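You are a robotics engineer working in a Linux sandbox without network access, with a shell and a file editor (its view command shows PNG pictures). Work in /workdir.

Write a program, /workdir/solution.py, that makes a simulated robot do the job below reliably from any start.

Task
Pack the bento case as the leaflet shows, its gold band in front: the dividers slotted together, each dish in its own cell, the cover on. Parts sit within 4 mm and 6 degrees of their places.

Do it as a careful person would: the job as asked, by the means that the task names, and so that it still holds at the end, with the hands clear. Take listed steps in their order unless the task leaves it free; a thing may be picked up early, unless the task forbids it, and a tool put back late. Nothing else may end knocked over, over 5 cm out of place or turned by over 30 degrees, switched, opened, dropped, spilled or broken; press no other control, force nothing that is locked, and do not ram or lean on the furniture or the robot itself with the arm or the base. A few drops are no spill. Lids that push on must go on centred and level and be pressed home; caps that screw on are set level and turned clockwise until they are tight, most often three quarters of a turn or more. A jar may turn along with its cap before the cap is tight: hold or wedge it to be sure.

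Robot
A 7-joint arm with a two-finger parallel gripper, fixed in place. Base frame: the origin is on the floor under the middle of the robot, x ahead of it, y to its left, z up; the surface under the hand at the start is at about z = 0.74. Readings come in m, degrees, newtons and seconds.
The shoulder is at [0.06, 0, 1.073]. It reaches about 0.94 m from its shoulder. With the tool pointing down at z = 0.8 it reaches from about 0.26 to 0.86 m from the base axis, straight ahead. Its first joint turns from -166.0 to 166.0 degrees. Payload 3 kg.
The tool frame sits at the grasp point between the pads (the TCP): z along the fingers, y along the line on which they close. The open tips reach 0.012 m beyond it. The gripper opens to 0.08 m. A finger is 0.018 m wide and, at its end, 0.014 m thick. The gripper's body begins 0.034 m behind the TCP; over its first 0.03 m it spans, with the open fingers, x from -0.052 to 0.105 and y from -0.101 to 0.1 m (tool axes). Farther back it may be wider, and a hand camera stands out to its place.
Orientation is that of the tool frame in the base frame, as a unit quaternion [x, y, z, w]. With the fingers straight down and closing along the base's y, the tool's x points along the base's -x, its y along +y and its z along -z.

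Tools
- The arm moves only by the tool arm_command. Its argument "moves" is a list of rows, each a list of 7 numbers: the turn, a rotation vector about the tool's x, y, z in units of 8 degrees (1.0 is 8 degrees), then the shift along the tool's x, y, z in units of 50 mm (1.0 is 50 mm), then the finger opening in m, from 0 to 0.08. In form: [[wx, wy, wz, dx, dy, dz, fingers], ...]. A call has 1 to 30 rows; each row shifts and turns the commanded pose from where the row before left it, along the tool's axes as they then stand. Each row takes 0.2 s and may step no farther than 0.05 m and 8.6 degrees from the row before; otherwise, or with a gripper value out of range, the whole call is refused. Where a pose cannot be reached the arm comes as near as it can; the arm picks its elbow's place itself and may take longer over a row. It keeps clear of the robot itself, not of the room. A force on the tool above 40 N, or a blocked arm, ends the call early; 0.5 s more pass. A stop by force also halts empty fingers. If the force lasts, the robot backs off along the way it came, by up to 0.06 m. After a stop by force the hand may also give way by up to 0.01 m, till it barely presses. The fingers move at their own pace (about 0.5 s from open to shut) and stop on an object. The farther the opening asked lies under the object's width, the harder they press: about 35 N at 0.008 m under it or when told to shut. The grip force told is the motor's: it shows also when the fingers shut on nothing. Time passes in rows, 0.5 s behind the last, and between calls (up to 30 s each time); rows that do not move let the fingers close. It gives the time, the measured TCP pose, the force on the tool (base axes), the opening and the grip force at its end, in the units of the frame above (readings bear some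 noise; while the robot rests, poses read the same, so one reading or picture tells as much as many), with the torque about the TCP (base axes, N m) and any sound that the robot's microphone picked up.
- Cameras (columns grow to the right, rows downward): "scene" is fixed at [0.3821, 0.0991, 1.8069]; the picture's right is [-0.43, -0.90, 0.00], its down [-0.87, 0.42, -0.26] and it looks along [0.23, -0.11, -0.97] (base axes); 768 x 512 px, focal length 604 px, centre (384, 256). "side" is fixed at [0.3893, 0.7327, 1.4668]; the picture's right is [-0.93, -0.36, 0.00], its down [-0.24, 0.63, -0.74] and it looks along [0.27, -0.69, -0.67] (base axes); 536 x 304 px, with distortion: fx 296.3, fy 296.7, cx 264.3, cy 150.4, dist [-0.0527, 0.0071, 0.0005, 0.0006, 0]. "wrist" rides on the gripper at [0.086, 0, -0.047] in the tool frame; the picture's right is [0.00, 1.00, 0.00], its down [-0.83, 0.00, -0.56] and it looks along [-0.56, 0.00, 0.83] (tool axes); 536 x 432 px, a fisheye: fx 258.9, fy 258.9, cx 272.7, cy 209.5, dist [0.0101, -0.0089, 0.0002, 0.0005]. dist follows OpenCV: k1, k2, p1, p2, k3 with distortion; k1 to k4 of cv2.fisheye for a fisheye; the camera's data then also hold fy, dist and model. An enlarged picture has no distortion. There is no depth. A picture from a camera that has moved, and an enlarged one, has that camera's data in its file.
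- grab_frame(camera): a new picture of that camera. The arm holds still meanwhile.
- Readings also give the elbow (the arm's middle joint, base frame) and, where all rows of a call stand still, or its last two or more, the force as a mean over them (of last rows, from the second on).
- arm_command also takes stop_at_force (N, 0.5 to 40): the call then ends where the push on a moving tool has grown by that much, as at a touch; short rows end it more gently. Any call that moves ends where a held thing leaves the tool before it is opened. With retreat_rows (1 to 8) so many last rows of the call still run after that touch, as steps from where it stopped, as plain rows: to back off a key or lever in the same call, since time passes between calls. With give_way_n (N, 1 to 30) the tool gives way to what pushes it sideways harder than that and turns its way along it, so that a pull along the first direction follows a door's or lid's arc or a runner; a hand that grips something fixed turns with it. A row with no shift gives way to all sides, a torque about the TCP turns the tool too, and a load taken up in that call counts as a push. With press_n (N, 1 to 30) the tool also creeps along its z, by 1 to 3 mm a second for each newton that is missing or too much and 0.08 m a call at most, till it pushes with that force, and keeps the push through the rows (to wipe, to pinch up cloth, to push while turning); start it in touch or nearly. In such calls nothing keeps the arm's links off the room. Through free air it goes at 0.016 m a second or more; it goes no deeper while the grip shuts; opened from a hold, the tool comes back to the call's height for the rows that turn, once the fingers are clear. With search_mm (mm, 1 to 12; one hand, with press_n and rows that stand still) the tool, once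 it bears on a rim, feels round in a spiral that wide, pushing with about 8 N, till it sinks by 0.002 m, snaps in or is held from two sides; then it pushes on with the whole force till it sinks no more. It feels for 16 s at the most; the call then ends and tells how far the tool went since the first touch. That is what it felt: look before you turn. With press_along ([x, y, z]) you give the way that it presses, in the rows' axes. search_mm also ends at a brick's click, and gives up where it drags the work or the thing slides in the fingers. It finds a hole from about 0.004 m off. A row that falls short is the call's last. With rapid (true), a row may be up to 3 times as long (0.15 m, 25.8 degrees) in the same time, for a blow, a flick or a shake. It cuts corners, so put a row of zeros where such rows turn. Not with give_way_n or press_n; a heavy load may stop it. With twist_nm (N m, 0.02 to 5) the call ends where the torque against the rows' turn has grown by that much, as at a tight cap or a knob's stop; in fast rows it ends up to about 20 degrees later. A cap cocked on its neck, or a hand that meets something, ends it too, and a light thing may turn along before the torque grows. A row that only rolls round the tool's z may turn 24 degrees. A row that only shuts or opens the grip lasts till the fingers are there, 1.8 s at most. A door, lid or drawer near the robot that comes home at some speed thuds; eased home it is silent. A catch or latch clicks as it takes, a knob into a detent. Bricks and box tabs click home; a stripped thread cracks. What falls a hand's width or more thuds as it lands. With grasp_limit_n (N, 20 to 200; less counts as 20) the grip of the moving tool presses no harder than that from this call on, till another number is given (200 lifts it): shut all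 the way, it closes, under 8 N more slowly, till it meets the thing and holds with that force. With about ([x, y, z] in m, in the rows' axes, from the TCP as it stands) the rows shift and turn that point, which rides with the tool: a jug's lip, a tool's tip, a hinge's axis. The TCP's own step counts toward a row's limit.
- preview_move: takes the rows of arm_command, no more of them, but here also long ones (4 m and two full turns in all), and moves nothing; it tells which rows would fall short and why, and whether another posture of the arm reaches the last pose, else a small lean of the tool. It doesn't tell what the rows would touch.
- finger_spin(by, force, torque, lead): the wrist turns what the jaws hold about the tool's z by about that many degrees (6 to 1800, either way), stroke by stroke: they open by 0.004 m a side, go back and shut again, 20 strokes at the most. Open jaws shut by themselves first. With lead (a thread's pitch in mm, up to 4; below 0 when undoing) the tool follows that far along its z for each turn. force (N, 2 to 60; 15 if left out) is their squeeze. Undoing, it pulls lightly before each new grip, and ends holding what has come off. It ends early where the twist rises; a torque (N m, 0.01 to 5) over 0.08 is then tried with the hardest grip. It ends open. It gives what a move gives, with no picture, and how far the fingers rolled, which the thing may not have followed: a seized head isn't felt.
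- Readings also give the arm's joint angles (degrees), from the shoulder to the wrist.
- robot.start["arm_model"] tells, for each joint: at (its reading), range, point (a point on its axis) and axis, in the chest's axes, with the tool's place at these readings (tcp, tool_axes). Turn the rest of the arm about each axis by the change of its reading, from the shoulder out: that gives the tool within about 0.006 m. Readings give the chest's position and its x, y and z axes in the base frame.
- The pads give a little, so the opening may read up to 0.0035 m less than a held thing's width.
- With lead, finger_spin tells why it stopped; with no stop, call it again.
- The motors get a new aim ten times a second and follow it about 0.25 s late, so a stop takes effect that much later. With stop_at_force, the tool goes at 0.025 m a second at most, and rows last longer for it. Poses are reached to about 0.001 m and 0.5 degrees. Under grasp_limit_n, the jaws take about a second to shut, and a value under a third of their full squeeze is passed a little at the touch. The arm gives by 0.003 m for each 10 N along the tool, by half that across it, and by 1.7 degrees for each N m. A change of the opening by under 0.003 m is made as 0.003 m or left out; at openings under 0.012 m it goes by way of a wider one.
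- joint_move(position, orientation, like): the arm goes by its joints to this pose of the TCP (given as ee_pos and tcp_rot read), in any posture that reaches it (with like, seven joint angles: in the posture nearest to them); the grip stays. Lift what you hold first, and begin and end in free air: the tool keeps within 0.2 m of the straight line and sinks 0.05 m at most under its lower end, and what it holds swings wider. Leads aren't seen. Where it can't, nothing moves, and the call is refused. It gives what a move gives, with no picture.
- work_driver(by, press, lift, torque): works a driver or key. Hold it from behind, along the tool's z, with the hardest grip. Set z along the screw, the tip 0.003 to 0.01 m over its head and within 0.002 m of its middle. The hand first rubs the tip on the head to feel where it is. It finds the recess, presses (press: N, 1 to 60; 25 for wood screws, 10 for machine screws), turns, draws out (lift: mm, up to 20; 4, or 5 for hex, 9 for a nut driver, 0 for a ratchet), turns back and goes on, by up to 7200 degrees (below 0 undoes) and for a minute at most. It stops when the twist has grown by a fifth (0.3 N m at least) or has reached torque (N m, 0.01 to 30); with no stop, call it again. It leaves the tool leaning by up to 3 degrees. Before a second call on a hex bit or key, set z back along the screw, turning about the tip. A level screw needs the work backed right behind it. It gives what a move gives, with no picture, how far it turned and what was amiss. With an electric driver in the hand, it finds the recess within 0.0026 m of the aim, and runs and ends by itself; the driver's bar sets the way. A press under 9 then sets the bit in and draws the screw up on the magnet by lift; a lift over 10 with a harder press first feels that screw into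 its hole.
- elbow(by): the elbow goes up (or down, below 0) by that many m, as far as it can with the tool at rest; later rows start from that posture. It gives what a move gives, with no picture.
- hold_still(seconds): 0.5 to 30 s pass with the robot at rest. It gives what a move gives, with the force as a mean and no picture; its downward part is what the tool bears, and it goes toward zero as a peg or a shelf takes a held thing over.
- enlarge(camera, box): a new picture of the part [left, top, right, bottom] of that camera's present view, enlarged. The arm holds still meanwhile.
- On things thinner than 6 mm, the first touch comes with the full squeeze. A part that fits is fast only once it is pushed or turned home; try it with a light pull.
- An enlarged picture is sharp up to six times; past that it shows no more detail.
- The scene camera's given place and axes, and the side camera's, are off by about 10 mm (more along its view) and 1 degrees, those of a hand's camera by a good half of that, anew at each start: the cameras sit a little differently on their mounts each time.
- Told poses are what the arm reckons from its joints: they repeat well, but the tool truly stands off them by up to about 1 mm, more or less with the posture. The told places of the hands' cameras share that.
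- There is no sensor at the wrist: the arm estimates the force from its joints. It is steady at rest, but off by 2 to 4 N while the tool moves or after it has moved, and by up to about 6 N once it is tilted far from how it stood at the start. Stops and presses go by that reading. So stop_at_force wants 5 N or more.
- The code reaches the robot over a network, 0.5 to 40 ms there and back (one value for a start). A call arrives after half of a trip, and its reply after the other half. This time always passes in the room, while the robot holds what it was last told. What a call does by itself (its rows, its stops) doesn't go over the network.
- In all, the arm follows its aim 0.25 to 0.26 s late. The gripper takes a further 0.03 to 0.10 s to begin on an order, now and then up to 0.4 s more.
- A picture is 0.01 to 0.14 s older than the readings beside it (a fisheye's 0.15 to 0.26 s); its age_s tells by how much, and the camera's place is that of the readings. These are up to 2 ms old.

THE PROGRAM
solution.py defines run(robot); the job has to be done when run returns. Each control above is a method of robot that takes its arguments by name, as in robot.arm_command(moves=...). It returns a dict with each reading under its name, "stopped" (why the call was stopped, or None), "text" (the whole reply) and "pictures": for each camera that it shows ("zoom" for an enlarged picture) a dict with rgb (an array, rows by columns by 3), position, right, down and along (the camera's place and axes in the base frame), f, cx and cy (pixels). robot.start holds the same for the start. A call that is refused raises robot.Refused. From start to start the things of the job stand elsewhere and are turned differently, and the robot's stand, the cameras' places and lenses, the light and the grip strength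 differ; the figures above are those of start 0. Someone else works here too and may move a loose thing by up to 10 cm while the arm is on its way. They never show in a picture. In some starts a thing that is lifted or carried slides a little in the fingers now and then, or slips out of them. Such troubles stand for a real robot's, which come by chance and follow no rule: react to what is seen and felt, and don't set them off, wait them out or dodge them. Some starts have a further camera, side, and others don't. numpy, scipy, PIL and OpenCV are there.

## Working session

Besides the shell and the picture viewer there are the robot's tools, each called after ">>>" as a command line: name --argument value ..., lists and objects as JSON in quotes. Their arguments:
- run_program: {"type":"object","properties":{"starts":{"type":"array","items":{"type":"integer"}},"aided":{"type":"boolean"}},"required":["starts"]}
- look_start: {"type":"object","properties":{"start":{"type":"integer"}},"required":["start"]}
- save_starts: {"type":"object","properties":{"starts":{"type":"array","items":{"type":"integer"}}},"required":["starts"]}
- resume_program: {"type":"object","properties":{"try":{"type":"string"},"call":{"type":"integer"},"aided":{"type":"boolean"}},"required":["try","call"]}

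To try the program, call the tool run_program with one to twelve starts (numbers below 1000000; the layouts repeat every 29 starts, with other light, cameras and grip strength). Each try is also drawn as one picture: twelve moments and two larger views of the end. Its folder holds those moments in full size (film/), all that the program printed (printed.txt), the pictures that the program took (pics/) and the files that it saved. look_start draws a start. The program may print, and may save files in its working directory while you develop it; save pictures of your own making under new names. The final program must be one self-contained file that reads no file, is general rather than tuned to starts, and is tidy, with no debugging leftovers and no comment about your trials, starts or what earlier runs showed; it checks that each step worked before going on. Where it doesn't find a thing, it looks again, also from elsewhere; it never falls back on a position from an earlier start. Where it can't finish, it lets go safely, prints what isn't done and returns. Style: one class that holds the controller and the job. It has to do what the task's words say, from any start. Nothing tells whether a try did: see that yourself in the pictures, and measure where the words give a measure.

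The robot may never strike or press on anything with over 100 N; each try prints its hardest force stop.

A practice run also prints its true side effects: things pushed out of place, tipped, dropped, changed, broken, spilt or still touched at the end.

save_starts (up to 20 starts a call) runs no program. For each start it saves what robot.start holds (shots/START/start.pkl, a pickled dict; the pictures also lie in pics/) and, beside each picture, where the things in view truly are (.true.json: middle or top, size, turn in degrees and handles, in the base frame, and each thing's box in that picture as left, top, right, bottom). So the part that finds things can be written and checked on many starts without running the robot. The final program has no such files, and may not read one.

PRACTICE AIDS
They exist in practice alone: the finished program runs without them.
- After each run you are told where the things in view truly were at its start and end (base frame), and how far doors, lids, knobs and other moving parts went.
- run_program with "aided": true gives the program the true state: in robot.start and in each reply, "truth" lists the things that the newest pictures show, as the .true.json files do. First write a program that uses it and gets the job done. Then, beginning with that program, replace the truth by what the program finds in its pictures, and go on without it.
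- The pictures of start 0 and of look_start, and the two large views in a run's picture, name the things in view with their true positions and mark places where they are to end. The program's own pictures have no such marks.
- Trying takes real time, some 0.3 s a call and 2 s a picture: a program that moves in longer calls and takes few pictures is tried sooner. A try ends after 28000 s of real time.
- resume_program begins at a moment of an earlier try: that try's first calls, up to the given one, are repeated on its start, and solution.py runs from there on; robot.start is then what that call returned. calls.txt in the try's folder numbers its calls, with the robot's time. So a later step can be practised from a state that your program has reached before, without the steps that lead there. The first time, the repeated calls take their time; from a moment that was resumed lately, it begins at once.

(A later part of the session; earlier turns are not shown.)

```bash
cd /workdir; cat src/a_geom.py
```

```text
"""Packs the bento case: four dividers, nine dishes and the cover."""
import math
from contextlib import suppress
from itertools import product
from types import SimpleNamespace

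import cv2
import numpy as np
from scipy.ndimage import map_coordinates, maximum_filter
from scipy.optimize import minimize
from scipy.spatial.transform import Rotation

DEG = math.pi / 180
X, Y, Z = np.eye(3)

# The arm (m).
SHOULDER = np.array([0.06, 0.0, 1.073])
WRIST_BACK, WRIST_ASIDE = 0.207, 0.088   # from the TCP to the wrist's centre
STRETCH = 0.706                          # shoulder to wrist with the elbow still bent
TURN_RANGE = (-105 * DEG, 190 * DEG)     # of the hand against the arm's own bearing
TIP = 0.012                              # the finger tips reach this far beyond the TCP
HAND_OUTLINE = np.array([(x, side * y, -0.034) for x, y in ((0.105, 0.03), (0.028, 0.1), (-0.028, 0.1), (-0.052, 0.025))
                         for side in (-1, 1)])
FINGER_OUTLINE = np.array([(x, y, 0) for x in (-0.009, 0, 0.009) for y in (-0.043, -0.03, 0.03, 0.043)])   # open round a dish
TABLE = 0.74
CARRY = 0.15                             # the TCP's height over the table on its ways

# The case. Its frame lies in the middle of the walls' top, the gold band on the -y side.
CASE_TOP, CASE_DEPTH = 0.032, 0.024
CASE_OUTER, CASE_INNER = (0.0968, 0.0893), (0.0892, 0.0817)
WALL = (0.093, 0.0855)
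SLOTS = (0.03033, 0.02783)
BAND = 0.024


# ---------------------------------------------------------------- geometry

def pose(place=(0, 0, 0), yaw=0.0):
    """A level 4x4 pose."""
    c, s = math.cos(yaw), math.sin(yaw)
    return np.array([[c, -s, 0, place[0]], [s, c, 0, place[1]], [0, 0, 1, place[2]], [0, 0, 0, 1.0]])


def nudge(six):
    """The pose made of a shift and a rotation vector."""
    out = np.eye(4)
    out[:3, :3], out[:3, 3] = cv2.Rodrigues(np.array(six[3:6], float))[0], six[:3]
    return out


def six_of(frame):
    return np.r_[frame[:3, 3], Rotation.from_matrix(frame[:3, :3]).as_rotvec()]


def apply(frame, points):
    return np.asarray(points) @ frame[:3, :3].T + frame[:3, 3]


def inv(frame):
    return np.linalg.inv(frame)


def shifted(frame, by):
    return pose(by) @ frame


def at_height(frame, z):
    return shifted(frame, (z - frame[2, 3]) * Z)


def at_least(frame, z):
    return at_height(frame, max(frame[2, 3], z))


def yaw_of(frame):
    return math.atan2(-frame[0, 1], frame[1, 1])


def wrap(angle, period=2 * math.pi):
    return (angle + period / 2) % period - period / 2


def gap(a, b):
    """The level distance between two poses."""
    return math.hypot(*(a[:2, 3] - b[:2, 3]))


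def bearing(place):
    return math.atan2(place[1] - SHOULDER[1], place[0] - SHOULDER[0])


def hand(place, heading, lean=0.0):
    """The tool pointing down, its camera looking along heading, its fingers leaning that way."""
    return pose(place, heading) @ nudge([0, 0, 0, 0, math.pi - lean, 0])


def wrist_turn(tool):
    """The hand's heading against the arm's bearing, within the last joint's range."""
    middle = sum(TURN_RANGE) / 2
    return middle + wrap(yaw_of(tool) - bearing(tool[:3, 3]) - middle)


def reachable(tool, margin=0.0):
    axis = tool[:3, 2]
    arm = tool[:3, 3] - WRIST_BACK * axis - SHOULDER
    along = arm @ axis
    stretch = math.hypot(along, np.linalg.norm(arm - along * axis) - WRIST_ASIDE)
    return stretch < STRETCH - margin and TURN_RANGE[0] < wrist_turn(tool) < TURN_RANGE[1]


def between(start, end, shares):
    """Poses on the straight way from start to end; the wrist turns the way that its range allows."""
    yaws = [bearing(t[:3, 3]) + wrist_turn(t) for t in (start, end)]
    first, last = (pose(yaw=-yaw)[:3, :3] @ t[:3, :3] for yaw, t in zip(yaws, (start, end)))
    tilt = Rotation.from_matrix(first.T @ last).as_rotvec()
    way = []
    for share in shares:
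        step = pose(start[:3, 3] + share * (end[:3, 3] - start[:3, 3]), yaws[0] + share * (yaws[1] - yaws[0]))
        step[:3, :3] = step[:3, :3] @ first @ Rotation.from_rotvec(share * tilt).as_matrix()
        way.append(step)
    return way


def within_reach(start, end):
    """The poses to go by; where the straight way would leave the arm's reach, it bends toward the shoulder."""
    middle = between(start, end, [0.5])[0]
    inward = -pose(yaw=bearing(middle[:3, 3]))[:3, 0]
    for bend in np.arange(0, 0.15, 0.02):
        way = [start, shifted(middle, bend * inward), end] if bend else [start, end]
        if all(reachable(tool) for leg in zip(way, way[1:]) for tool in between(*leg, np.linspace(0.1, 0.9, 7))):
            return way
    return [start, end]


def solve(residuals, start, spread, scale):
    """Robust least squares; each unknown is drawn toward zero with the given spread."""
    x, spread = np.array(start, float), np.asarray(spread, float)
    for _ in range(4):
        r = residuals(x)
        slope = np.stack([(residuals(x + 1e-6 * e) - r) / 1e-6 for e in np.eye(len(x))], 1)
        weighted = slope.T / (1 + (r / scale) ** 2)
        x -= np.linalg.solve(weighted @ slope + np.diag(spread ** -2), weighted @ r + x / spread ** 2)
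    return x


# ---------------------------------------------------------------- pictures

def camera_of(picture):
    """The camera's pose as the robot tells it."""
    u, _, vt = np.linalg.svd(np.array([picture['right'], picture['down'], picture['along']], float).T)
    frame = pose(picture['position'])
    frame[:3, :3] = u @ vt
    return frame


def view_of(picture, white=(1.0, 1.0, 1.0)):
    """An enlarged (hence undistorted) picture with its colour cast taken out."""
    rgb = cv2.GaussianBlur(picture['rgb'].astype(np.float32), (0, 0), 0.7) / np.float32(white)
    told = camera_of(picture)
    return SimpleNamespace(rgb=rgb, told=told, camera=told, f=picture['f'], blockers=[],
                           centre=np.array([picture['cx'], picture['cy']]) - 0.5)


def project(view, points):
    local = (points - view.camera[:3, 3]) @ view.camera[:3, :3]
    return view.centre + view.f * local[..., :2] / np.maximum(local[..., 2:], 1e-3)


def sample(image, pixels):
    """The picture's values at these places, NaN outside of it."""
    pixels = np.clip(pixels, -9, 9999).astype(np.float32)
    grid = pixels.reshape(-1, pixels.shape[-2], 2)
    values = cv2.remap(image, grid[..., 0], grid[..., 1], cv2.INTER_LINEAR, borderValue=(np.nan,) * 3)
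    return values.reshape(pixels.shape[:-1] + image.shape[2:])


def visible(view, points):
    """Which points lie in the picture and not behind one of its blockers (pose, half sizes)."""
    pixels = project(view, points)
    seen = ((pixels > 3) & (pixels < np.array(view.rgb.shape[1::-1]) - 4)).all(-1)
    for frame, half in view.blockers:
        eye = apply(inv(frame), view.camera[:3, 3])
        ray = apply(inv(frame), points) - eye + 1e-12
        a, b = (-np.array(half) - eye) / ray, (np.array(half) - eye) / ray
        enter, leave = np.minimum(a, b).max(-1), np.maximum(a, b).min(-1)
        seen &= ~((enter < leave) & (enter < 1) & (leave > 0))
    return seen


def plan_view(view, frame, half, step):
    """The picture laid onto the frame's xy plane, and the point that each of its cells shows."""
    ticks = np.arange(-round(half / step), round(half / step) + 1) * step
    points = apply(frame, np.stack([*np.meshgrid(ticks, ticks), np.zeros((len(ticks),) * 2)], -1))
    shrink = step * view.f / np.linalg.norm(frame[:3, 3] - view.camera[:3, 3])
    rgb = cv2.GaussianBlur(view.rgb, (0, 0), 0.4 * shrink) if shrink > 1.5 else view.rgb
    return sample(rgb, project(view, points)), points


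def aim_point(view, z):
    """Where the middle of the picture meets the level z."""
    ray = view.camera[:3, :3] @ np.r_[(np.array(view.rgb.shape[1::-1]) / 2 - view.centre) / view.f, 1]
    return view.camera[:3, 3] + ray * (z - view.camera[2, 3]) / min(ray[2], -0.3)


def line(start, end, normal, count):
    """Edge samples: rows of point, tangent and outward normal."""
    start, end = np.array(start, float), np.array(end, float)
    points = start + np.linspace(0, 1, count)[:, None] * (end - start)
    return np.hstack([points, np.tile(np.r_[(end - start) / np.linalg.norm(end - start), normal], (count, 1))])


def circle(radius, z, sign=1, count=60):
    angles = np.arange(count) * 2 * math.pi / count
    out = np.stack([np.cos(angles), np.sin(angles), np.zeros(count)], 1)
    return np.hstack([radius * out + z * Z, np.cross(Z, out), sign * out])


def find_edges(view, frame, outline, mix, reach):
    """Finds the outline's edges in the picture, at most reach pixels from where the frame puts them.

    mix weighs the colours into a value that falls outward; with None any change of colour counts.
    """
    edges = outline(apply(inv(frame), view.camera[:3, 3]))
    edges = edges[visible(view, apply(frame, edges[:, :3]))]
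    if not len(edges):
        return SimpleNamespace(points=np.zeros((0, 3)), pixels=np.zeros((0, 2)), across=np.zeros((0, 2)), sought=0)
    pixels, ahead, outside = (project(view, apply(frame, edges[:, :3] + 1e-4 * d))
                              for d in (0, edges[:, 3:6], edges[:, 6:9]))
    across = (ahead - pixels)[:, ::-1] * [-1, 1]
    across *= (np.where((across * (outside - pixels)).sum(1) < 0, -1, 1) / np.linalg.norm(across, axis=1))[:, None]
    along = across[:, ::-1] * [-1, 1]
    ticks = np.arange(-reach - 1.5, reach + 1.6, 0.5)
    strip = pixels[:, None] + ticks[:, None] * across[:, None]
    profile = np.mean([sample(view.rgb, strip + k * along[:, None]) for k in (-2, -1, 0, 1, 2)], 0)
    fall = np.nan_to_num(profile[:, :-4] - profile[:, 4:])
    fall = np.linalg.norm(fall, axis=2) if mix is None else fall @ np.float32(mix)
    best = (fall * np.exp(-0.3 * (ticks[2:-2] / reach) ** 2))[:, 1:-1].argmax(1) + 1
    before, peak, after = (fall[np.arange(len(fall)), best + k] for k in (-1, 0, 1))
    offset = ticks[2:-2][best] + np.clip(0.25 * (after - before) / np.maximum(2 * peak - before - after, 1e-3), -1, 1)
    good = peak > max(3.0, 0.15 * np.percentile(peak, 80))
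    return SimpleNamespace(points=edges[good, :3], pixels=(pixels + offset[:, None] * across)[good],
                           across=across[good], sought=len(edges))


def misfit(view, frame, found):
    return ((project(view, apply(frame, found.points)) - found.pixels) * found.across).sum(1)


def fit(views, guess, outline, mix, spread, reaches):
    """Moves a thing's pose until its outline lies on the pictures' edges.

    Gives the pose and the share of the outline that the pictures bear out.
    """
    x = np.zeros(6)
    for reach in reaches:
        found = [find_edges(view, guess @ nudge(x), outline, mix, reach) for view in views]

        def residuals(six):
            return np.concatenate([misfit(v, guess @ nudge(six), f) for v, f in zip(views, found)])

        x = solve(residuals, x, spread, max(0.5, reach / 5))
    return guess @ nudge(x), np.sum(np.abs(residuals(x)) < 1.0) / max(20, sum(f.sought for f in found))


def chroma(rgb):
    rgb = np.nan_to_num(np.asarray(rgb, np.float32)) + 2
    return rgb / rgb.sum(-1, keepdims=True)


def likeness(rgb, colour, tolerance):
    """1 where the picture has that colour, however bright, falling to 0 beyond the tolerance."""
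    return np.clip(1.6 - np.linalg.norm(chroma(rgb) - chroma(colour), axis=-1) / tolerance, 0, 1)


def correlate(image, kernel):
    return cv2.filter2D(np.nan_to_num(image), -1, np.float32(kernel / kernel.sum()), borderType=cv2.BORDER_CONSTANT)


# ---------------------------------------------------------------- the case

RED = (1, -1, 0)


def case_rim(eye):
    """The outer top edges of those red walls that stand out against the table as seen from eye."""
    edges = [np.zeros((0, 9))]
    for axis, (out, along) in enumerate(((X, Y), (Y, X))):
        for side in (out, -out):
            wall, end = side * CASE_OUTER[axis], along * (CASE_INNER[1 - axis] - 0.004)
            if (eye - wall) @ side < 0.003:
                edge = line(wall - end, wall + end, side, 40)
                edges.append(edge[np.abs(edge[:, 0]) > BAND + 0.004])
    return np.vstack(edges)


def case_outline(eye):
    """The rim and the walls' inner top edges."""
    edges = [case_rim(eye)]
    for axis, (out, along) in enumerate(((X, Y), (Y, X))):
        for side in (out, -out):
            lip, end = side * CASE_INNER[axis], along * (CASE_INNER[1 - axis] - 0.004)
            edge = line(lip - end, lip + end, -side, 34)
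            edges.append(edge[np.abs(np.abs(edge[:, :3] @ along) - SLOTS[1 - axis]) > 0.006])
    return np.vstack(edges)


def spot_case(view, table):
    """The best match for the red frame anywhere in the picture, and its score (1 is perfect)."""
    step = 0.003
    rgb, points = plan_view(view, pose(aim_point(view, table + CASE_TOP)), 0.6, step)
    red = np.clip(((rgb[..., 0] - rgb[..., 1:].max(-1)) / (rgb[..., 0] + 15) - 0.2) * 5, 0, 1)
    grid = np.stack([*np.meshgrid(*[np.arange(-55, 56) * step] * 2), np.zeros((111, 111))], -1)
    best = (-1.0, None)
    for yaw in np.arange(0, 180, 3) * DEG:
        beyond = (np.abs(apply(pose(yaw=-yaw), grid)[..., :2]) - CASE_OUTER).max(-1)
        score = correlate(red, np.abs(beyond + 0.004) < 0.004) - correlate(red, np.abs(beyond - 0.012) < 0.004)
        if score.max() > best[0]:
            best = (score.max(), pose(points.reshape(-1, 3)[score.argmax()], yaw))
    return best[1], best[0]


def facing_band(view, case):
    """The case's pose turned by quarters so that the gold band lies on its -y side."""
    points = np.array([[(x, -y, 0) for x in np.linspace(-0.018, 0.018, 15)] for y in np.arange(0.08, 0.104, 0.0005)])
    turned = [case @ pose(yaw=k * math.pi / 2) for k in range(4)]
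    rgbs = [np.nan_to_num(sample(view.rgb, project(view, apply(frame, points)))) for frame in turned]
    return turned[np.argmax([(rgb[..., 1] - rgb[..., 2]).mean(1).max() for rgb in rgbs])]


def calibrate(views, case):
    """Finds together how the camera sits on its mount and where the case stands, and how well that fits."""
    spread = np.r_[[0.012] * 3, [DEG] * 3, 0.1, 0.1, 0.002, 1e-4, 1e-4, 1.0]
    x = np.zeros(12)

    def placed(twelve):
        for view in views:
            view.camera = view.told @ nudge(twelve[:6])
        return case @ nudge(twelve[6:])

    def residuals(twelve):
        frame = placed(twelve)
        return np.concatenate([misfit(view, frame, f) for view, f in zip(views, found)])

    found, guess = [], placed(x)
    for view in views:
        own = fit([view], guess, case_rim, RED, [0.02, 0.02, 0.015, 1e-3, 1e-3, 0.1], (28, 14, 6, 3))[0]
        found.append(find_edges(view, own, case_rim, RED, 2))
    for scale in (10, 3, 1):
        x = solve(residuals, x, spread, scale)
    for reach in (4, 2.5):
        found = [find_edges(view, placed(x), case_outline, RED, reach) for view in views]
        x = solve(residuals, x, spread, 0.7)
    frame = placed(x)
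    support = min(np.sum(np.abs(misfit(v, frame, f)) < 1.3) / max(40, f.sought) for v, f in zip(views, found))
    return nudge(x[:6]), frame, support
```

```bash
cd /workdir; cat src/a_parts.py src/a_parts2.py src/a_parts3.py
```

```text
# ---------------------------------------------------------------- the dividers

# A divider's frame lies in the middle of its top, x along it.
DIVIDER_TOP, DIVIDER_HEIGHT, DIVIDER_HALF = 0.033, 0.024, 0.002
DIVIDER_LENGTH = {'green': 0.185, 'pale': 0.170}
CHAMFER = (0.0015, 0.003)
DIVIDER_COLOUR = {'green': (102, 127, 66), 'pale': (169, 146, 112)}
YELLOWISH = (0, 1, -1)


def divider_outline(kind, reach=(-1.0, 1.0)):
    """The edges of a divider that stand out against what lies behind it, as far as their x lies within reach."""
    end = DIVIDER_LENGTH[kind] / 2

    def outline(eye):
        edges = []
        for side in (-1, 1):
            if side * eye[1] < DIVIDER_HALF + 0.01 * eye[2]:
                top = line((0.003 - end, side * DIVIDER_HALF, 0), (end - 0.003, side * DIVIDER_HALF, 0), side * Y, 90)
                edges.append(top[np.abs(np.abs(top[:, 0]) - SLOTS[0]) > 0.006])
            slope = (end - side * eye[0]) / eye[2]
            x, z = (end - CHAMFER[0], 0) if slope > 0.5 else (end, -CHAMFER[1])
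            z = z if slope > 0 else CHAMFER[1] - DIVIDER_HEIGHT
            edges.append(line((side * x, -0.0007, z), (side * x, 0.0007, z), side * X, 8))
        edges = np.vstack(edges)
        return edges[(edges[:, 0] > reach[0]) & (edges[:, 0] < reach[1])]

    return outline


def fit_divider(view, kind, guess, reach):
    """Fits a divider whose height is known: its sides as far as reach, and its near end, which may have slid."""
    end, glow = DIVIDER_LENGTH[kind] / 2, view.rgb @ np.float32(YELLOWISH)
    for _ in range(2):
        guess, support = fit([view], guess, divider_outline(kind, (0.002 - end, reach)), YELLOWISH,
                             [1e-5, 0.003, 1e-5, 1e-5, 1e-5, 0.03], (16, 6, 2))
        middle = apply(guess, line((0.004 - end, 0, 0), (0.03 - end, 0, 0), Y, 20)[:, :3])
        level = np.nan_to_num(np.percentile(sample(glow, project(view, middle)), 70))
        flat = SimpleNamespace(**{**vars(view), 'rgb': np.minimum(glow, 0.6 * level)[..., None]})
        guess, tip = fit([flat], guess, divider_outline(kind, (-1, 0.002 - end)), (1,), [0.02] + [1e-5] * 5, (60, 10, 3))
    return guess if support > 0.5 and tip > 0.2 else None


def spot_dividers(view, table, kind, half=0.3):
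    """Upright dividers of that kind in the picture as (score, pose), the best first."""
    step, end = 0.0015, DIVIDER_LENGTH[kind] / 2
    rgb, points = plan_view(view, pose(aim_point(view, table + DIVIDER_TOP)), half, step)
    light = np.nan_to_num(rgb[..., 1] - rgb[..., 2]) / np.percentile(view.rgb[..., 1], 80)
    glow = np.float32(likeness(rgb, DIVIDER_COLOUR[kind], 0.06) * light)
    ridge = np.clip(2 * glow / np.maximum(cv2.dilate(glow, np.ones((11, 11))), 0.12) - 0.8, 0, 1)
    grid = np.stack([*np.meshgrid(*[np.arange(-70, 71) * step] * 2), np.zeros((141, 141))], -1)
    yaws, scores = np.arange(0, 180, 2) * DEG, []
    for yaw in yaws:
        along, across = np.abs(apply(pose(yaw=-yaw), grid)[..., :2]).transpose(2, 0, 1)
        middle, flanks = ((along < end) * np.exp(-((across - d) / 0.0015) ** 2) for d in (0, 0.011))
        kernel = middle / middle.sum() - flanks / flanks.sum()
        scores.append(cv2.filter2D(np.float32(ridge), -1, np.float32(kernel), borderType=cv2.BORDER_CONSTANT))
    score, turn, found = np.max(scores, 0), np.argmax(scores, 0), []
    while score.max() > 0.4:
        cell = np.unravel_index(score.argmax(), score.shape)
        found.append((score[cell], pose(points[cell], yaws[turn[cell]])))
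        score[(np.abs(apply(inv(found[-1][1]), points)[..., :2]) < (2 * end, 0.015)).all(-1)] = 0
    return found


# ---------------------------------------------------------------- the dishes

# A dish's frame lies in the middle of its rim.
DISH_RADIUS, DISH_BORE = 0.0232, 0.0206
RIM_ON_TRAY, RIM_IN_CASE = 0.041, 0.048
CELL = (0.06067, 0.05583)

# For each dish: its cell (column, row) on the leaflet, its rim's and its food's colour,
# and how often the food's pattern repeats in a turn.
DISHES = {
    'blue omelette': ((-1, 1), (49, 55, 75), (124, 103, 46), 2),
    'yellow black bean': ((0, 1), (126, 105, 54), (28, 25, 21), 8),
    'green radish': ((1, 1), (60, 77, 61), (147, 112, 119), 2),
    'teal carrot': ((-1, 0), (48, 70, 67), (115, 60, 23), 3),
    'purple knotweed': ((0, 0), (78, 62, 91), (96, 103, 73), 6),
    'white pork': ((1, 0), (114, 112, 109), (85, 62, 43), 2),
    'pink soy bean': ((-1, -1), (123, 93, 97), (51, 72, 31), 8),
    'brown rice': ((0, -1), (86, 64, 52), (142, 139, 135), 12),
    'orange plum': ((1, -1), (113, 74, 47), (75, 28, 27), 3),
}
STRIPED = ('blue omelette', 'white pork')   # these foods lie in strips along the dish's x
PATTERN_SLACK = {'green radish': 26 * DEG, 'yellow black bean': math.pi, 'brown rice': math.pi}   # they tell no finer


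def rings(view, dish, radii):
    """The picture's colours on circles about the dish's middle, as radii by angles by colours."""
    points = np.array([circle(radius, 0, count=72)[:, :3] for radius in radii])
    return sample(view.rgb, project(view, apply(dish, points)))


def name_dish(view, dish):
    """The dish that has these colours, whatever the brightness, and how much they differ."""
    seen = np.r_[np.median(rings(view, dish, [0.0219])[0], 0), rings(view, dish, np.arange(4, 16) * 1e-3).mean((0, 1))]
    differences = {name: np.std(np.log((seen + 4) / (np.r_[rim, food] + 4))) for name, (_, rim, food, _) in DISHES.items()}
    name = min(differences, key=differences.get)
    return name, np.nan_to_num(differences[name], nan=9)


def fit_dish(view, guess):
    """Fits the rim's inner edge near the guess; gives a score (1 is perfect), the dish's name and its pose."""
    millimetre = 0.001 * view.f / np.linalg.norm(guess[:3, 3] - view.camera[:3, 3])
    dish, support = fit([view], guess, lambda eye: circle(DISH_BORE, 0, -1), (1, 1, 1), [0.002] * 2 + [1e-5] * 4,
                        (1 + millimetre, 2))
    name, difference = name_dish(view, dish)
    return support - 2.5 * difference, name, dish


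def spot_dishes(view, centre, half):
    """The dishes, by name, whose rims lie at the centre's level and within half of it."""
    step = 0.001
    rgb, points = plan_view(view, pose(centre), half + DISH_RADIUS, step)
    slope = np.nan_to_num(np.gradient(cv2.GaussianBlur(np.log(rgb.sum(-1) + 20), (0, 0), 0.8), step))
    slope /= np.hypot(*slope) + 15
    offsets = np.mgrid[-24:25, -24:25] * step
    radius = np.hypot(*offsets) + 1e-9
    ring = np.exp(-((radius - DISH_BORE) / 0.0008) ** 2)
    score = sum(cv2.filter2D(np.float32(s), -1, np.float32(ring * o / radius / ring.sum())) for s, o in zip(slope, offsets))
    peaks = (score == maximum_filter(score, 7)) & (score > 0.3)
    fits = [fit_dish(view, pose(place)) for place in points[peaks][np.argsort(-score[peaks])[:40]]]
    return {name: dish for quality, name, dish in sorted(fits, key=lambda f: f[0]) if quality > 0.42}


def pattern_yaw(view, name, dish):
    """The yaw that the food's pattern shows, the nearest to the dish's present one among equal turns."""
    food, repeats = shifted(dish, 0.002 * Z), DISHES[name][3]
    if name in STRIPED:
        shade = np.log(np.nan_to_num(plan_view(view, food, 0.012, 0.0005)[0]).sum(-1) + 30)
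        down, right = np.gradient(cv2.GaussianBlur(shade, (0, 0), 1.0))
        wave = -((right + 1j * down) ** 2)[np.hypot(*np.mgrid[-24:25, -24:25]) < 20].sum()
    else:
        wave = np.fft.ifft(np.nan_to_num(rings(view, food, np.arange(6, 20) * 1e-3)).sum((0, 2)))[repeats]
    turn = np.angle(wave) / repeats
    return yaw_of(dish) + (turn if abs(turn) > PATTERN_SLACK.get(name, 0) else 0)


# ---------------------------------------------------------------- the cover

# The cover's frame lies in the middle of its top, x along its longer sides.
COVER_HALF, COVER_HEIGHT, COVER_WALL = (0.1025, 0.095), 0.056, 0.004
COVER_LEVELS = (0.065, 0.056, 0.088)   # its top over the table: on the board, on the table, on the case's walls
COVER_SEAT = pose(0.032 * Z)
KNOB_RADIUS, KNOB_TOP, KNOB_HEAD = 0.0137, 0.026, 0.015


def knob_outline(eye):
    """The silhouette of the knob's head: its top's far edge and its foot's near edge."""
    top, foot = circle(KNOB_RADIUS, KNOB_TOP - 0.0025), circle(KNOB_RADIUS, KNOB_TOP - KNOB_HEAD)
    facing = ((eye - top[:, :3]) * top[:, 6:]).sum(1) > 0
    return np.vstack([top[~facing], foot[facing & (np.abs(top[:, 6:8] @ eye[:2]) < 0.7 * np.hypot(*eye[:2]))]])


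def cover_outline(inset=0.0):
    """The edges round the cover's top."""
    edges = []
    for axis, (out, along) in enumerate(((X, Y), (Y, X))):
        for side in (out, -out):
            middle, end = side * (COVER_HALF[axis] - inset) - COVER_WALL * Z, along * (COVER_HALF[1 - axis] - 0.008)
            edges.append(line(middle - end, middle + end, side, 80))
    return np.vstack(edges)


COVER_EDGES = np.array([cover_outline(0.0), cover_outline(COVER_WALL)])


def cover_score(view, cover):
    """The share of the cover's sides along which both faces of its wall show as edges, however faint."""
    points, out = COVER_EDGES[..., :3], COVER_EDGES[..., 6:]
    inside, outside = (np.log(sample(view.rgb, project(view, apply(cover, points + d * out))).sum(-1) + 30)
                       for d in (-0.0008, 0.0008))
    step = np.where(visible(view, apply(cover, points)), np.nan_to_num(inside - outside), 0)
    step = np.abs(step.reshape(2, -1, 10).mean(2))
    return np.mean(np.sqrt(np.prod(step / (step + 0.06), 0)))


def fit_cover(views, guess):
    """Moves the cover's pose to where it scores best; gives the pose and the score."""
    def moved(four):
        return guess @ pose(0.001 * four[:3], four[3] * DEG)

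    def cost(four):
        return 0.002 * four @ four - np.mean([cover_score(view, moved(four)) for view in views])

    best = minimize(cost, np.zeros(4), method='Nelder-Mead',
                    options={'initial_simplex': np.vstack([np.zeros(4), np.eye(4)]), 'xatol': 0.05, 'fatol': 0.001})
    return moved(best.x), -best.fun


def spot_knobs(view, level, half):
    """The darkest round spots at that level in the picture, the best first."""
    step = 0.0015
    rgb, points = plan_view(view, pose(aim_point(view, level)), half, step)
    shade = np.log(rgb.max(-1) + 10)
    radius, angle = np.hypot(*np.mgrid[-18:19, -18:19]) * step, np.arctan2(*np.mgrid[-18:19, -18:19])
    around = [correlate(shade, (np.abs(radius - 0.024) < 0.003) & (np.cos(angle - turn) > 0.9)) for turn in np.arange(8) * 45 * DEG]
    score = np.nan_to_num(np.min(around, 0) - correlate(np.nan_to_num(shade, nan=9), radius < KNOB_RADIUS - 0.002))
    peaks = (score == maximum_filter(score, 15)) & (score > 0.15)
    return points[peaks][np.argsort(-score[peaks])[:4]]


def spot_cover(view, top, half=0.3):
    """The best match for the cover with its top at that level, and its score."""
    best = (0.0, None)
    for place in spot_knobs(view, top + KNOB_TOP - 0.005, half):
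        knob, support = fit([view], at_height(pose(place), top), knob_outline, (-1, -1, -1), [0.003] * 2 + [1e-5] * 4, (8, 4, 2))
        for yaw in np.arange(180) * DEG if support > 0.5 else ():
            cover = pose(knob[:3, 3], yaw)
            best = max(best, (cover_score(view, cover), cover), key=lambda match: match[0])
    return fit_cover([view], best[1]) if best[1] is not None else (None, 0.0)
```

```bash
cd /workdir; cat src/b_robot.py
```

```text
class BentoPacker:
    """The controller and the job."""

    class Slipped(Exception):
        """The held thing has left the fingers."""

    def __init__(self, robot):
        self.robot = robot
        self.reading = self.at_rest = robot.start
        self.aim, self.aim_is_rough = self.tool(), True
        self.opening, self.holding = 0.08, False
        self.lens = robot.start['pictures']['wrist']
        self.on_tool = inv(self.aim) @ camera_of(self.lens)
        self.mount = np.eye(4)
        self.white = np.ones(3)
        self.table = TABLE
        self.case = self.rack = self.tray = None
        self.dishes = {}

    # ------------------------------------------------------------ moving

    def tool(self):
        frame = pose(self.reading['ee_pos'])
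        frame[:3, :3] = Rotation.from_quat(self.reading['tcp_rot']).as_matrix()
        return frame

    def command(self, rows, **options):
        self.reading = self.robot.arm_command(moves=[[*map(float, row), self.opening] for row in rows], **options)
        if self.holding and self.reading['grip_width'] < 0.001:
            self.holding, self.aim, self.aim_is_rough = False, self.tool(), True
            self.note('SLIPPED', self.aim[:3, 3])
            raise self.Slipped
        return not self.reading['stopped'] and 'out of reach' not in self.reading['text']

    def move(self, *targets, pace=0.04, **options):
        """Goes through the poses by straight ways, at most pace a row. False if it was stopped or fell short."""
        way = [self.aim]
        for target in targets:
            probe = between(way[-1], target, (0.0, 0.01))
            rate = six_of(inv(probe[0]) @ probe[1]) * 100
            count = math.ceil(max(np.linalg.norm(rate[:3]) / pace, np.linalg.norm(rate[3:]) / (8 * DEG)) - 1e-3)
            shares = np.r_[np.arange(0.5, count) / count, 1] if count > 1 else np.ones(count)
            way += between(way[-1], target, shares)
        steps = [six_of(inv(a) @ b) for a, b in zip(way, way[1:])]
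        rows = [np.r_[step[3:] / (8 * DEG), step[:3] / 0.05] for step in steps]
        through = all(self.command(rows[k:k + 30], **options) for k in range(0, len(rows), 30))
        self.aim = way[-1] if through else self.tool()
        self.aim_is_rough |= not through
        off = six_of(inv(way[-1]) @ self.tool())
        return through and np.linalg.norm(off[:3]) < 0.004 and np.linalg.norm(off[3:]) < 2 * DEG

    def settle(self):
        """Lets the arm come to rest, so that a picture and the readings agree."""
        if self.reading is not self.at_rest:
            self.at_rest = self.reading = self.robot.hold_still(seconds=1.0)

    def lower(self, target, force=12):
        """Goes slowly down to the pose unless something is in the way; gives the height that is left."""
        for _ in range(2):
            if self.move(target, pace=0.005, stop_at_force=force):
                break
        return self.tool()[2, 3] - target[2, 3]

    def grasp(self, width, slack):
        """Shuts the fingers; True if they now hold something of that width."""
        self.opening = 0.0
        self.command([np.zeros(6)] * 2)
        self.holding = abs(self.reading['grip_width'] - width) < slack
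        self.note('grasp' if self.holding else 'MISSED', self.reading['grip_width'] * 1e3, self.reading['finger_force'])
        return self.holding

    def release(self, opening):
        """Opens the fingers and draws them up."""
        self.opening, self.holding, self.aim_is_rough = opening, False, True
        self.command([np.zeros(6)] * 2)
        self.move(shifted(self.aim, 0.028 * Z), pace=0.015)

    def unfold(self, target):
        """Goes to the pose by the joints, which makes the aim exact; an empty arm takes its elbow straight up."""
        upright = [bearing(target[:3, 3]) / DEG, 5.0, 0.0, 125.0, 0.0, 50.0, -wrist_turn(target) / DEG]
        try:
            self.reading = self.robot.joint_move(position=target[:3, 3].tolist(),
                                                 orientation=Rotation.from_matrix(target[:3, :3]).as_quat().tolist(),
                                                 like=list(self.reading['joint angles']) if self.holding else upright)
            self.aim, self.aim_is_rough = target, False
        except self.robot.Refused:
            self.note('REFUSED')
            self.move(target)

    def travel(self, target, clear=CARRY, **options):
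        """Goes up to the height clear over the table, across, and down to the pose."""
        if self.aim_is_rough or (abs(self.reading['joint angles'][2]) > 25 and not self.holding):
            self.move(at_least(self.aim, self.table + clear))
            self.unfold(self.aim)
            self.note('SYNC', self.reading['joint angles'])
        for z in self.table + clear + np.array([0, 0.05]):
            self.move(*within_reach(at_least(self.aim, z), at_least(target, z)), target, **options)
            if not self.reading['stopped']:
                return
        raise RuntimeError('something is in the way of the arm')

    # ------------------------------------------------------------ looking

    def snap(self, field=35 * DEG):
        """An enlarged picture from the wrist, field to each side; the hand's own parts are marked as blockers."""
        self.settle()
        middle = np.array([self.lens['cx'], self.lens['cy']])
        half = min(self.lens['f'] * field, *middle, *(self.lens['rgb'].shape[1::-1] - middle))
        box = np.r_[middle - half, middle + half]
        view = view_of(self.robot.enlarge(camera='wrist', box=[int(v) for v in box])['pictures']['zoom'], self.white)
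        view.camera = view.told @ self.mount
        view.tool = view.told @ inv(self.on_tool)
        half = self.reading['grip_width'] / 2
        view.blockers = [(view.tool @ pose((0, 0, -0.06)), (0.028, 0.11, 0.026))]
        for side in (-1, 1):
            view.blockers += [(view.tool @ pose((0, side * (half + 0.007), 0)), (0.012, 0.010, 0.015)),
                              (view.tool @ pose((0, side * (half + 0.02), -0.022)), (0.012, 0.014, 0.014))]
        return view

    def viewpoint(self, place, distance, pitch, heading=None):
        """The tool's pose from which the camera looks at the place, as steeply as pitch if the arm reaches."""
        heading = bearing(place) if heading is None else heading
        slant = math.acos(self.on_tool[2, 2])
        for tilt in np.arange(pitch, 60 * DEG, 2 * DEG):
            tool = hand((0, 0, 0), heading, tilt - slant)
            tool = shifted(tool, place - apply(tool @ self.on_tool @ self.mount, distance * Z))
            if reachable(tool, 0.01):
                break
        return tool

    def look(self, place, distance, pitch, heading=None, field=35 * DEG):
        self.travel(self.viewpoint(place, distance, pitch, heading))
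        return self.snap(field)

    def search(self, hint):
        """Wide pictures, one by one: of the hint, then of the table round the case."""
        ahead, far = bearing(self.case[:3, 3]), gap(self.case, pose(SHOULDER))
        yield self.look(hint, 0.36, 22 * DEG)
        for swing, more in ((30, 0.05), (-30, 0.05), (0, -0.1), (50, -0.05), (-50, -0.05)):
            place = apply(pose(SHOULDER * X, ahead + swing * DEG), (far + more, 0, self.case[2, 3]))
            yield self.look(place, 0.38, 25 * DEG)

    def row(self):
        """The case's pose, turned by quarters so that its y points away from the robot."""
        away = bearing(self.case[:3, 3]) - math.pi / 2
        return pose(self.case[:3, 3], away + wrap(yaw_of(self.case) - away, math.pi / 2))

    def beside_case(self, left):
        """A place so far to the robot's left of the case."""
        return apply(self.row(), (-left, 0.02, 0))

    # ------------------------------------------------------------ the case

    def rough_case(self):
        """The case's pose in the scene camera's or the wrist's picture, or None."""
        rows, columns = self.robot.start['pictures']['scene']['rgb'].shape[:2]
        scene = view_of(self.robot.enlarge(camera='scene', box=[0, 0, columns, rows])['pictures']['zoom'])
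        case, score = max((spot_case(view, self.table) for view in (scene, self.snap())), key=lambda match: match[1])
        self.note('rough case', score, case[:3, 3])
        return case if score > 0.45 else None

    def calibrate_on(self, rough):
        """Views the case from all round to learn its pose, the light's colour and the camera's mount."""
        self.unfold(self.viewpoint(rough[:3, 3], 0.32, 25 * DEG))
        table = self.snap().rgb[:150].reshape(-1, 3) * self.white
        tint = np.median(table[table.max(1) < 250], 0)
        self.white = tint / tint.mean()
        views = [self.snap()]
        case = facing_band(views[0], spot_case(views[0], self.table)[0])
        for turn, pitch, distance in ((0, 44, 0.25), (-70, 14, 0.22), (0, 4, 0.22), (60, 30, 0.24), (120, 14, 0.22)):
            views.append(self.look(case[:3, 3], distance, pitch * DEG, bearing(case[:3, 3]) + turn * DEG))
        mount, case, support = calibrate(views, at_height(case, self.table + CASE_TOP))
        self.note('calibrated', support, six_of(mount) * [1e3, 1e3, 1e3, 57.3, 57.3, 57.3], case[:3, 3], yaw_of(case) / DEG)
        if support > 0.5:
            self.mount, self.case, self.table = mount, facing_band(views[3], case), case[2, 3] - CASE_TOP
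        return support > 0.5

    def survey_case(self):
        """Searches for the case, from several places if need be, and calibrates the wrist camera on it."""
        for swing in (None, 0, 45, -40, 20):
            if swing is not None:
                self.unfold(hand(apply(pose(SHOULDER * X, swing * DEG), (0.42, 0, self.table + 0.32)), swing * DEG))
            rough = self.rough_case()
            if rough is not None and self.calibrate_on(rough):
                return
        raise RuntimeError('the case is not to be seen')

    def case_is_at(self, case):
        """Notes the case's new pose; the dishes in it have gone along."""
        case = pose(np.r_[case[:2, 3], self.case[2, 3]], yaw_of(case))
        self.dishes.update({name: case @ inv(self.case) @ dish for name, dish in self.dishes.items() if self.in_case(dish[:3, 3])})
        self.case = case

    def sight_case(self, view):
        """Measures the case in this picture; False if it no longer stands there."""
        cups = [(shifted(dish, -0.0175 * Z), (0.022, 0.022, 0.0225)) for dish in self.dishes.values()]
        view = SimpleNamespace(**{**vars(view), 'blockers': view.blockers + cups})
        case, support = fit([view], self.case, case_outline, RED, [0.004, 0.004, 0.002, 0.002, 0.002, 0.03], (14, 6, 2))
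        self.note('sight case', support, (six_of(inv(self.case) @ case) * 1e3)[[0, 1, 2, 5]])
        if support > 0.5:
            self.case_is_at(case)
        return support > 0.5

    def find_case(self):
        """Finds the case again after it was moved."""
        for view in self.search(self.case[:3, 3]):
            case, score = spot_case(view, self.table)
            if score > 0.45:
                self.case_is_at(pose(case[:3, 3], yaw_of(self.case) + wrap(yaw_of(case) - yaw_of(self.case), math.pi)))
                if self.sight_case(self.look(case[:3, 3], 0.24, 20 * DEG)):
                    return
        raise RuntimeError('the case is not to be seen')

    def over_case(self, place):
        """Carries the tool high over this pose in the case's frame, wherever the case now stands."""
        for _ in range(3):
            self.travel(at_height(self.case @ place, self.table + CARRY))
            if self.sight_case(self.snap(42 * DEG)):
                return
            self.find_case()
        raise RuntimeError('the case does not stay in sight')

    def view_case(self, pitch):
        """A picture of the whole case, in which its pose is measured anew."""
        for _ in range(3):
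            view = self.look(self.case[:3, 3], 0.27, pitch)
            if self.sight_case(view):
                return view
            self.find_case()
        raise RuntimeError('the case does not stay in sight')

    def slide_case(self, goal, side):
        """Takes the case by its near (side -1) or far (1) wall and slides it over the table: first the turn, then the shift."""
        start, turn = self.case, wrap(yaw_of(goal) - yaw_of(self.case))
        wall = WALL[int(abs(math.cos(yaw_of(self.row()) - yaw_of(start))) > 0.5)]
        grip = inv(start) @ self.row() @ hand((0, side * wall, 0.003), 0 if turn > 20 * DEG else math.pi)
        self.opening = 0.024
        self.travel(shifted(start @ grip, 0.025 * Z))
        if self.lower(start @ grip) < 0.004 and self.grasp(CASE_OUTER[0] - CASE_INNER[0], 0.003):
            turning = [start @ pose(yaw=angle) for angle in np.linspace(0, turn, 2 + int(abs(turn) / (4 * DEG)))[1:]]
            with suppress(self.Slipped):
                self.move(*[case @ grip for case in (*turning, goal)], pace=0.015)
            self.case = pose(np.r_[(self.aim @ inv(grip))[:2, 3], start[2, 3]], yaw_of(self.aim @ inv(grip)))
        self.release(0.024)
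        self.opening = 0.08
        self.view_case(15 * DEG)

    def set_out_case(self):
        """Finds the case. If its band is not in front, draws it out of the row, turns it and pushes it back."""
        self.tag = 'cal'
        self.survey_case()
        home = self.row()
        self.tag = 'turn'
        for _ in range(14):
            turn = wrap(yaw_of(home) - yaw_of(self.case) + 45 * DEG) - 45 * DEG   # a half turn goes clockwise, away from the cover
            out = gap(self.case, home)
            if abs(turn) < 15 * DEG and out < 0.01:
                return
            if abs(turn) < 15 * DEG:
                next_out = 0.1 if out > 0.13 else 0.0
            elif out < 0.18:
                next_out, turn = 0.1 if out < 0.07 else 0.2, 0.0
            else:
                next_out, turn = 0.2, np.clip(turn, -95 * DEG, 95 * DEG)
            self.slide_case(pose(apply(home, -next_out * Y), yaw_of(self.case) + turn), 1 if min(out, next_out) > 0.07 else -1)
        raise RuntimeError('the case does not turn')

    def note(self, *what):
        print(f"[{self.reading['clock']:.0f}]", *[np.round(np.array(w, float), 4 if np.abs(w).max() < 1 else 2).tolist() if not isinstance(w, str) else w for w in what])
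```

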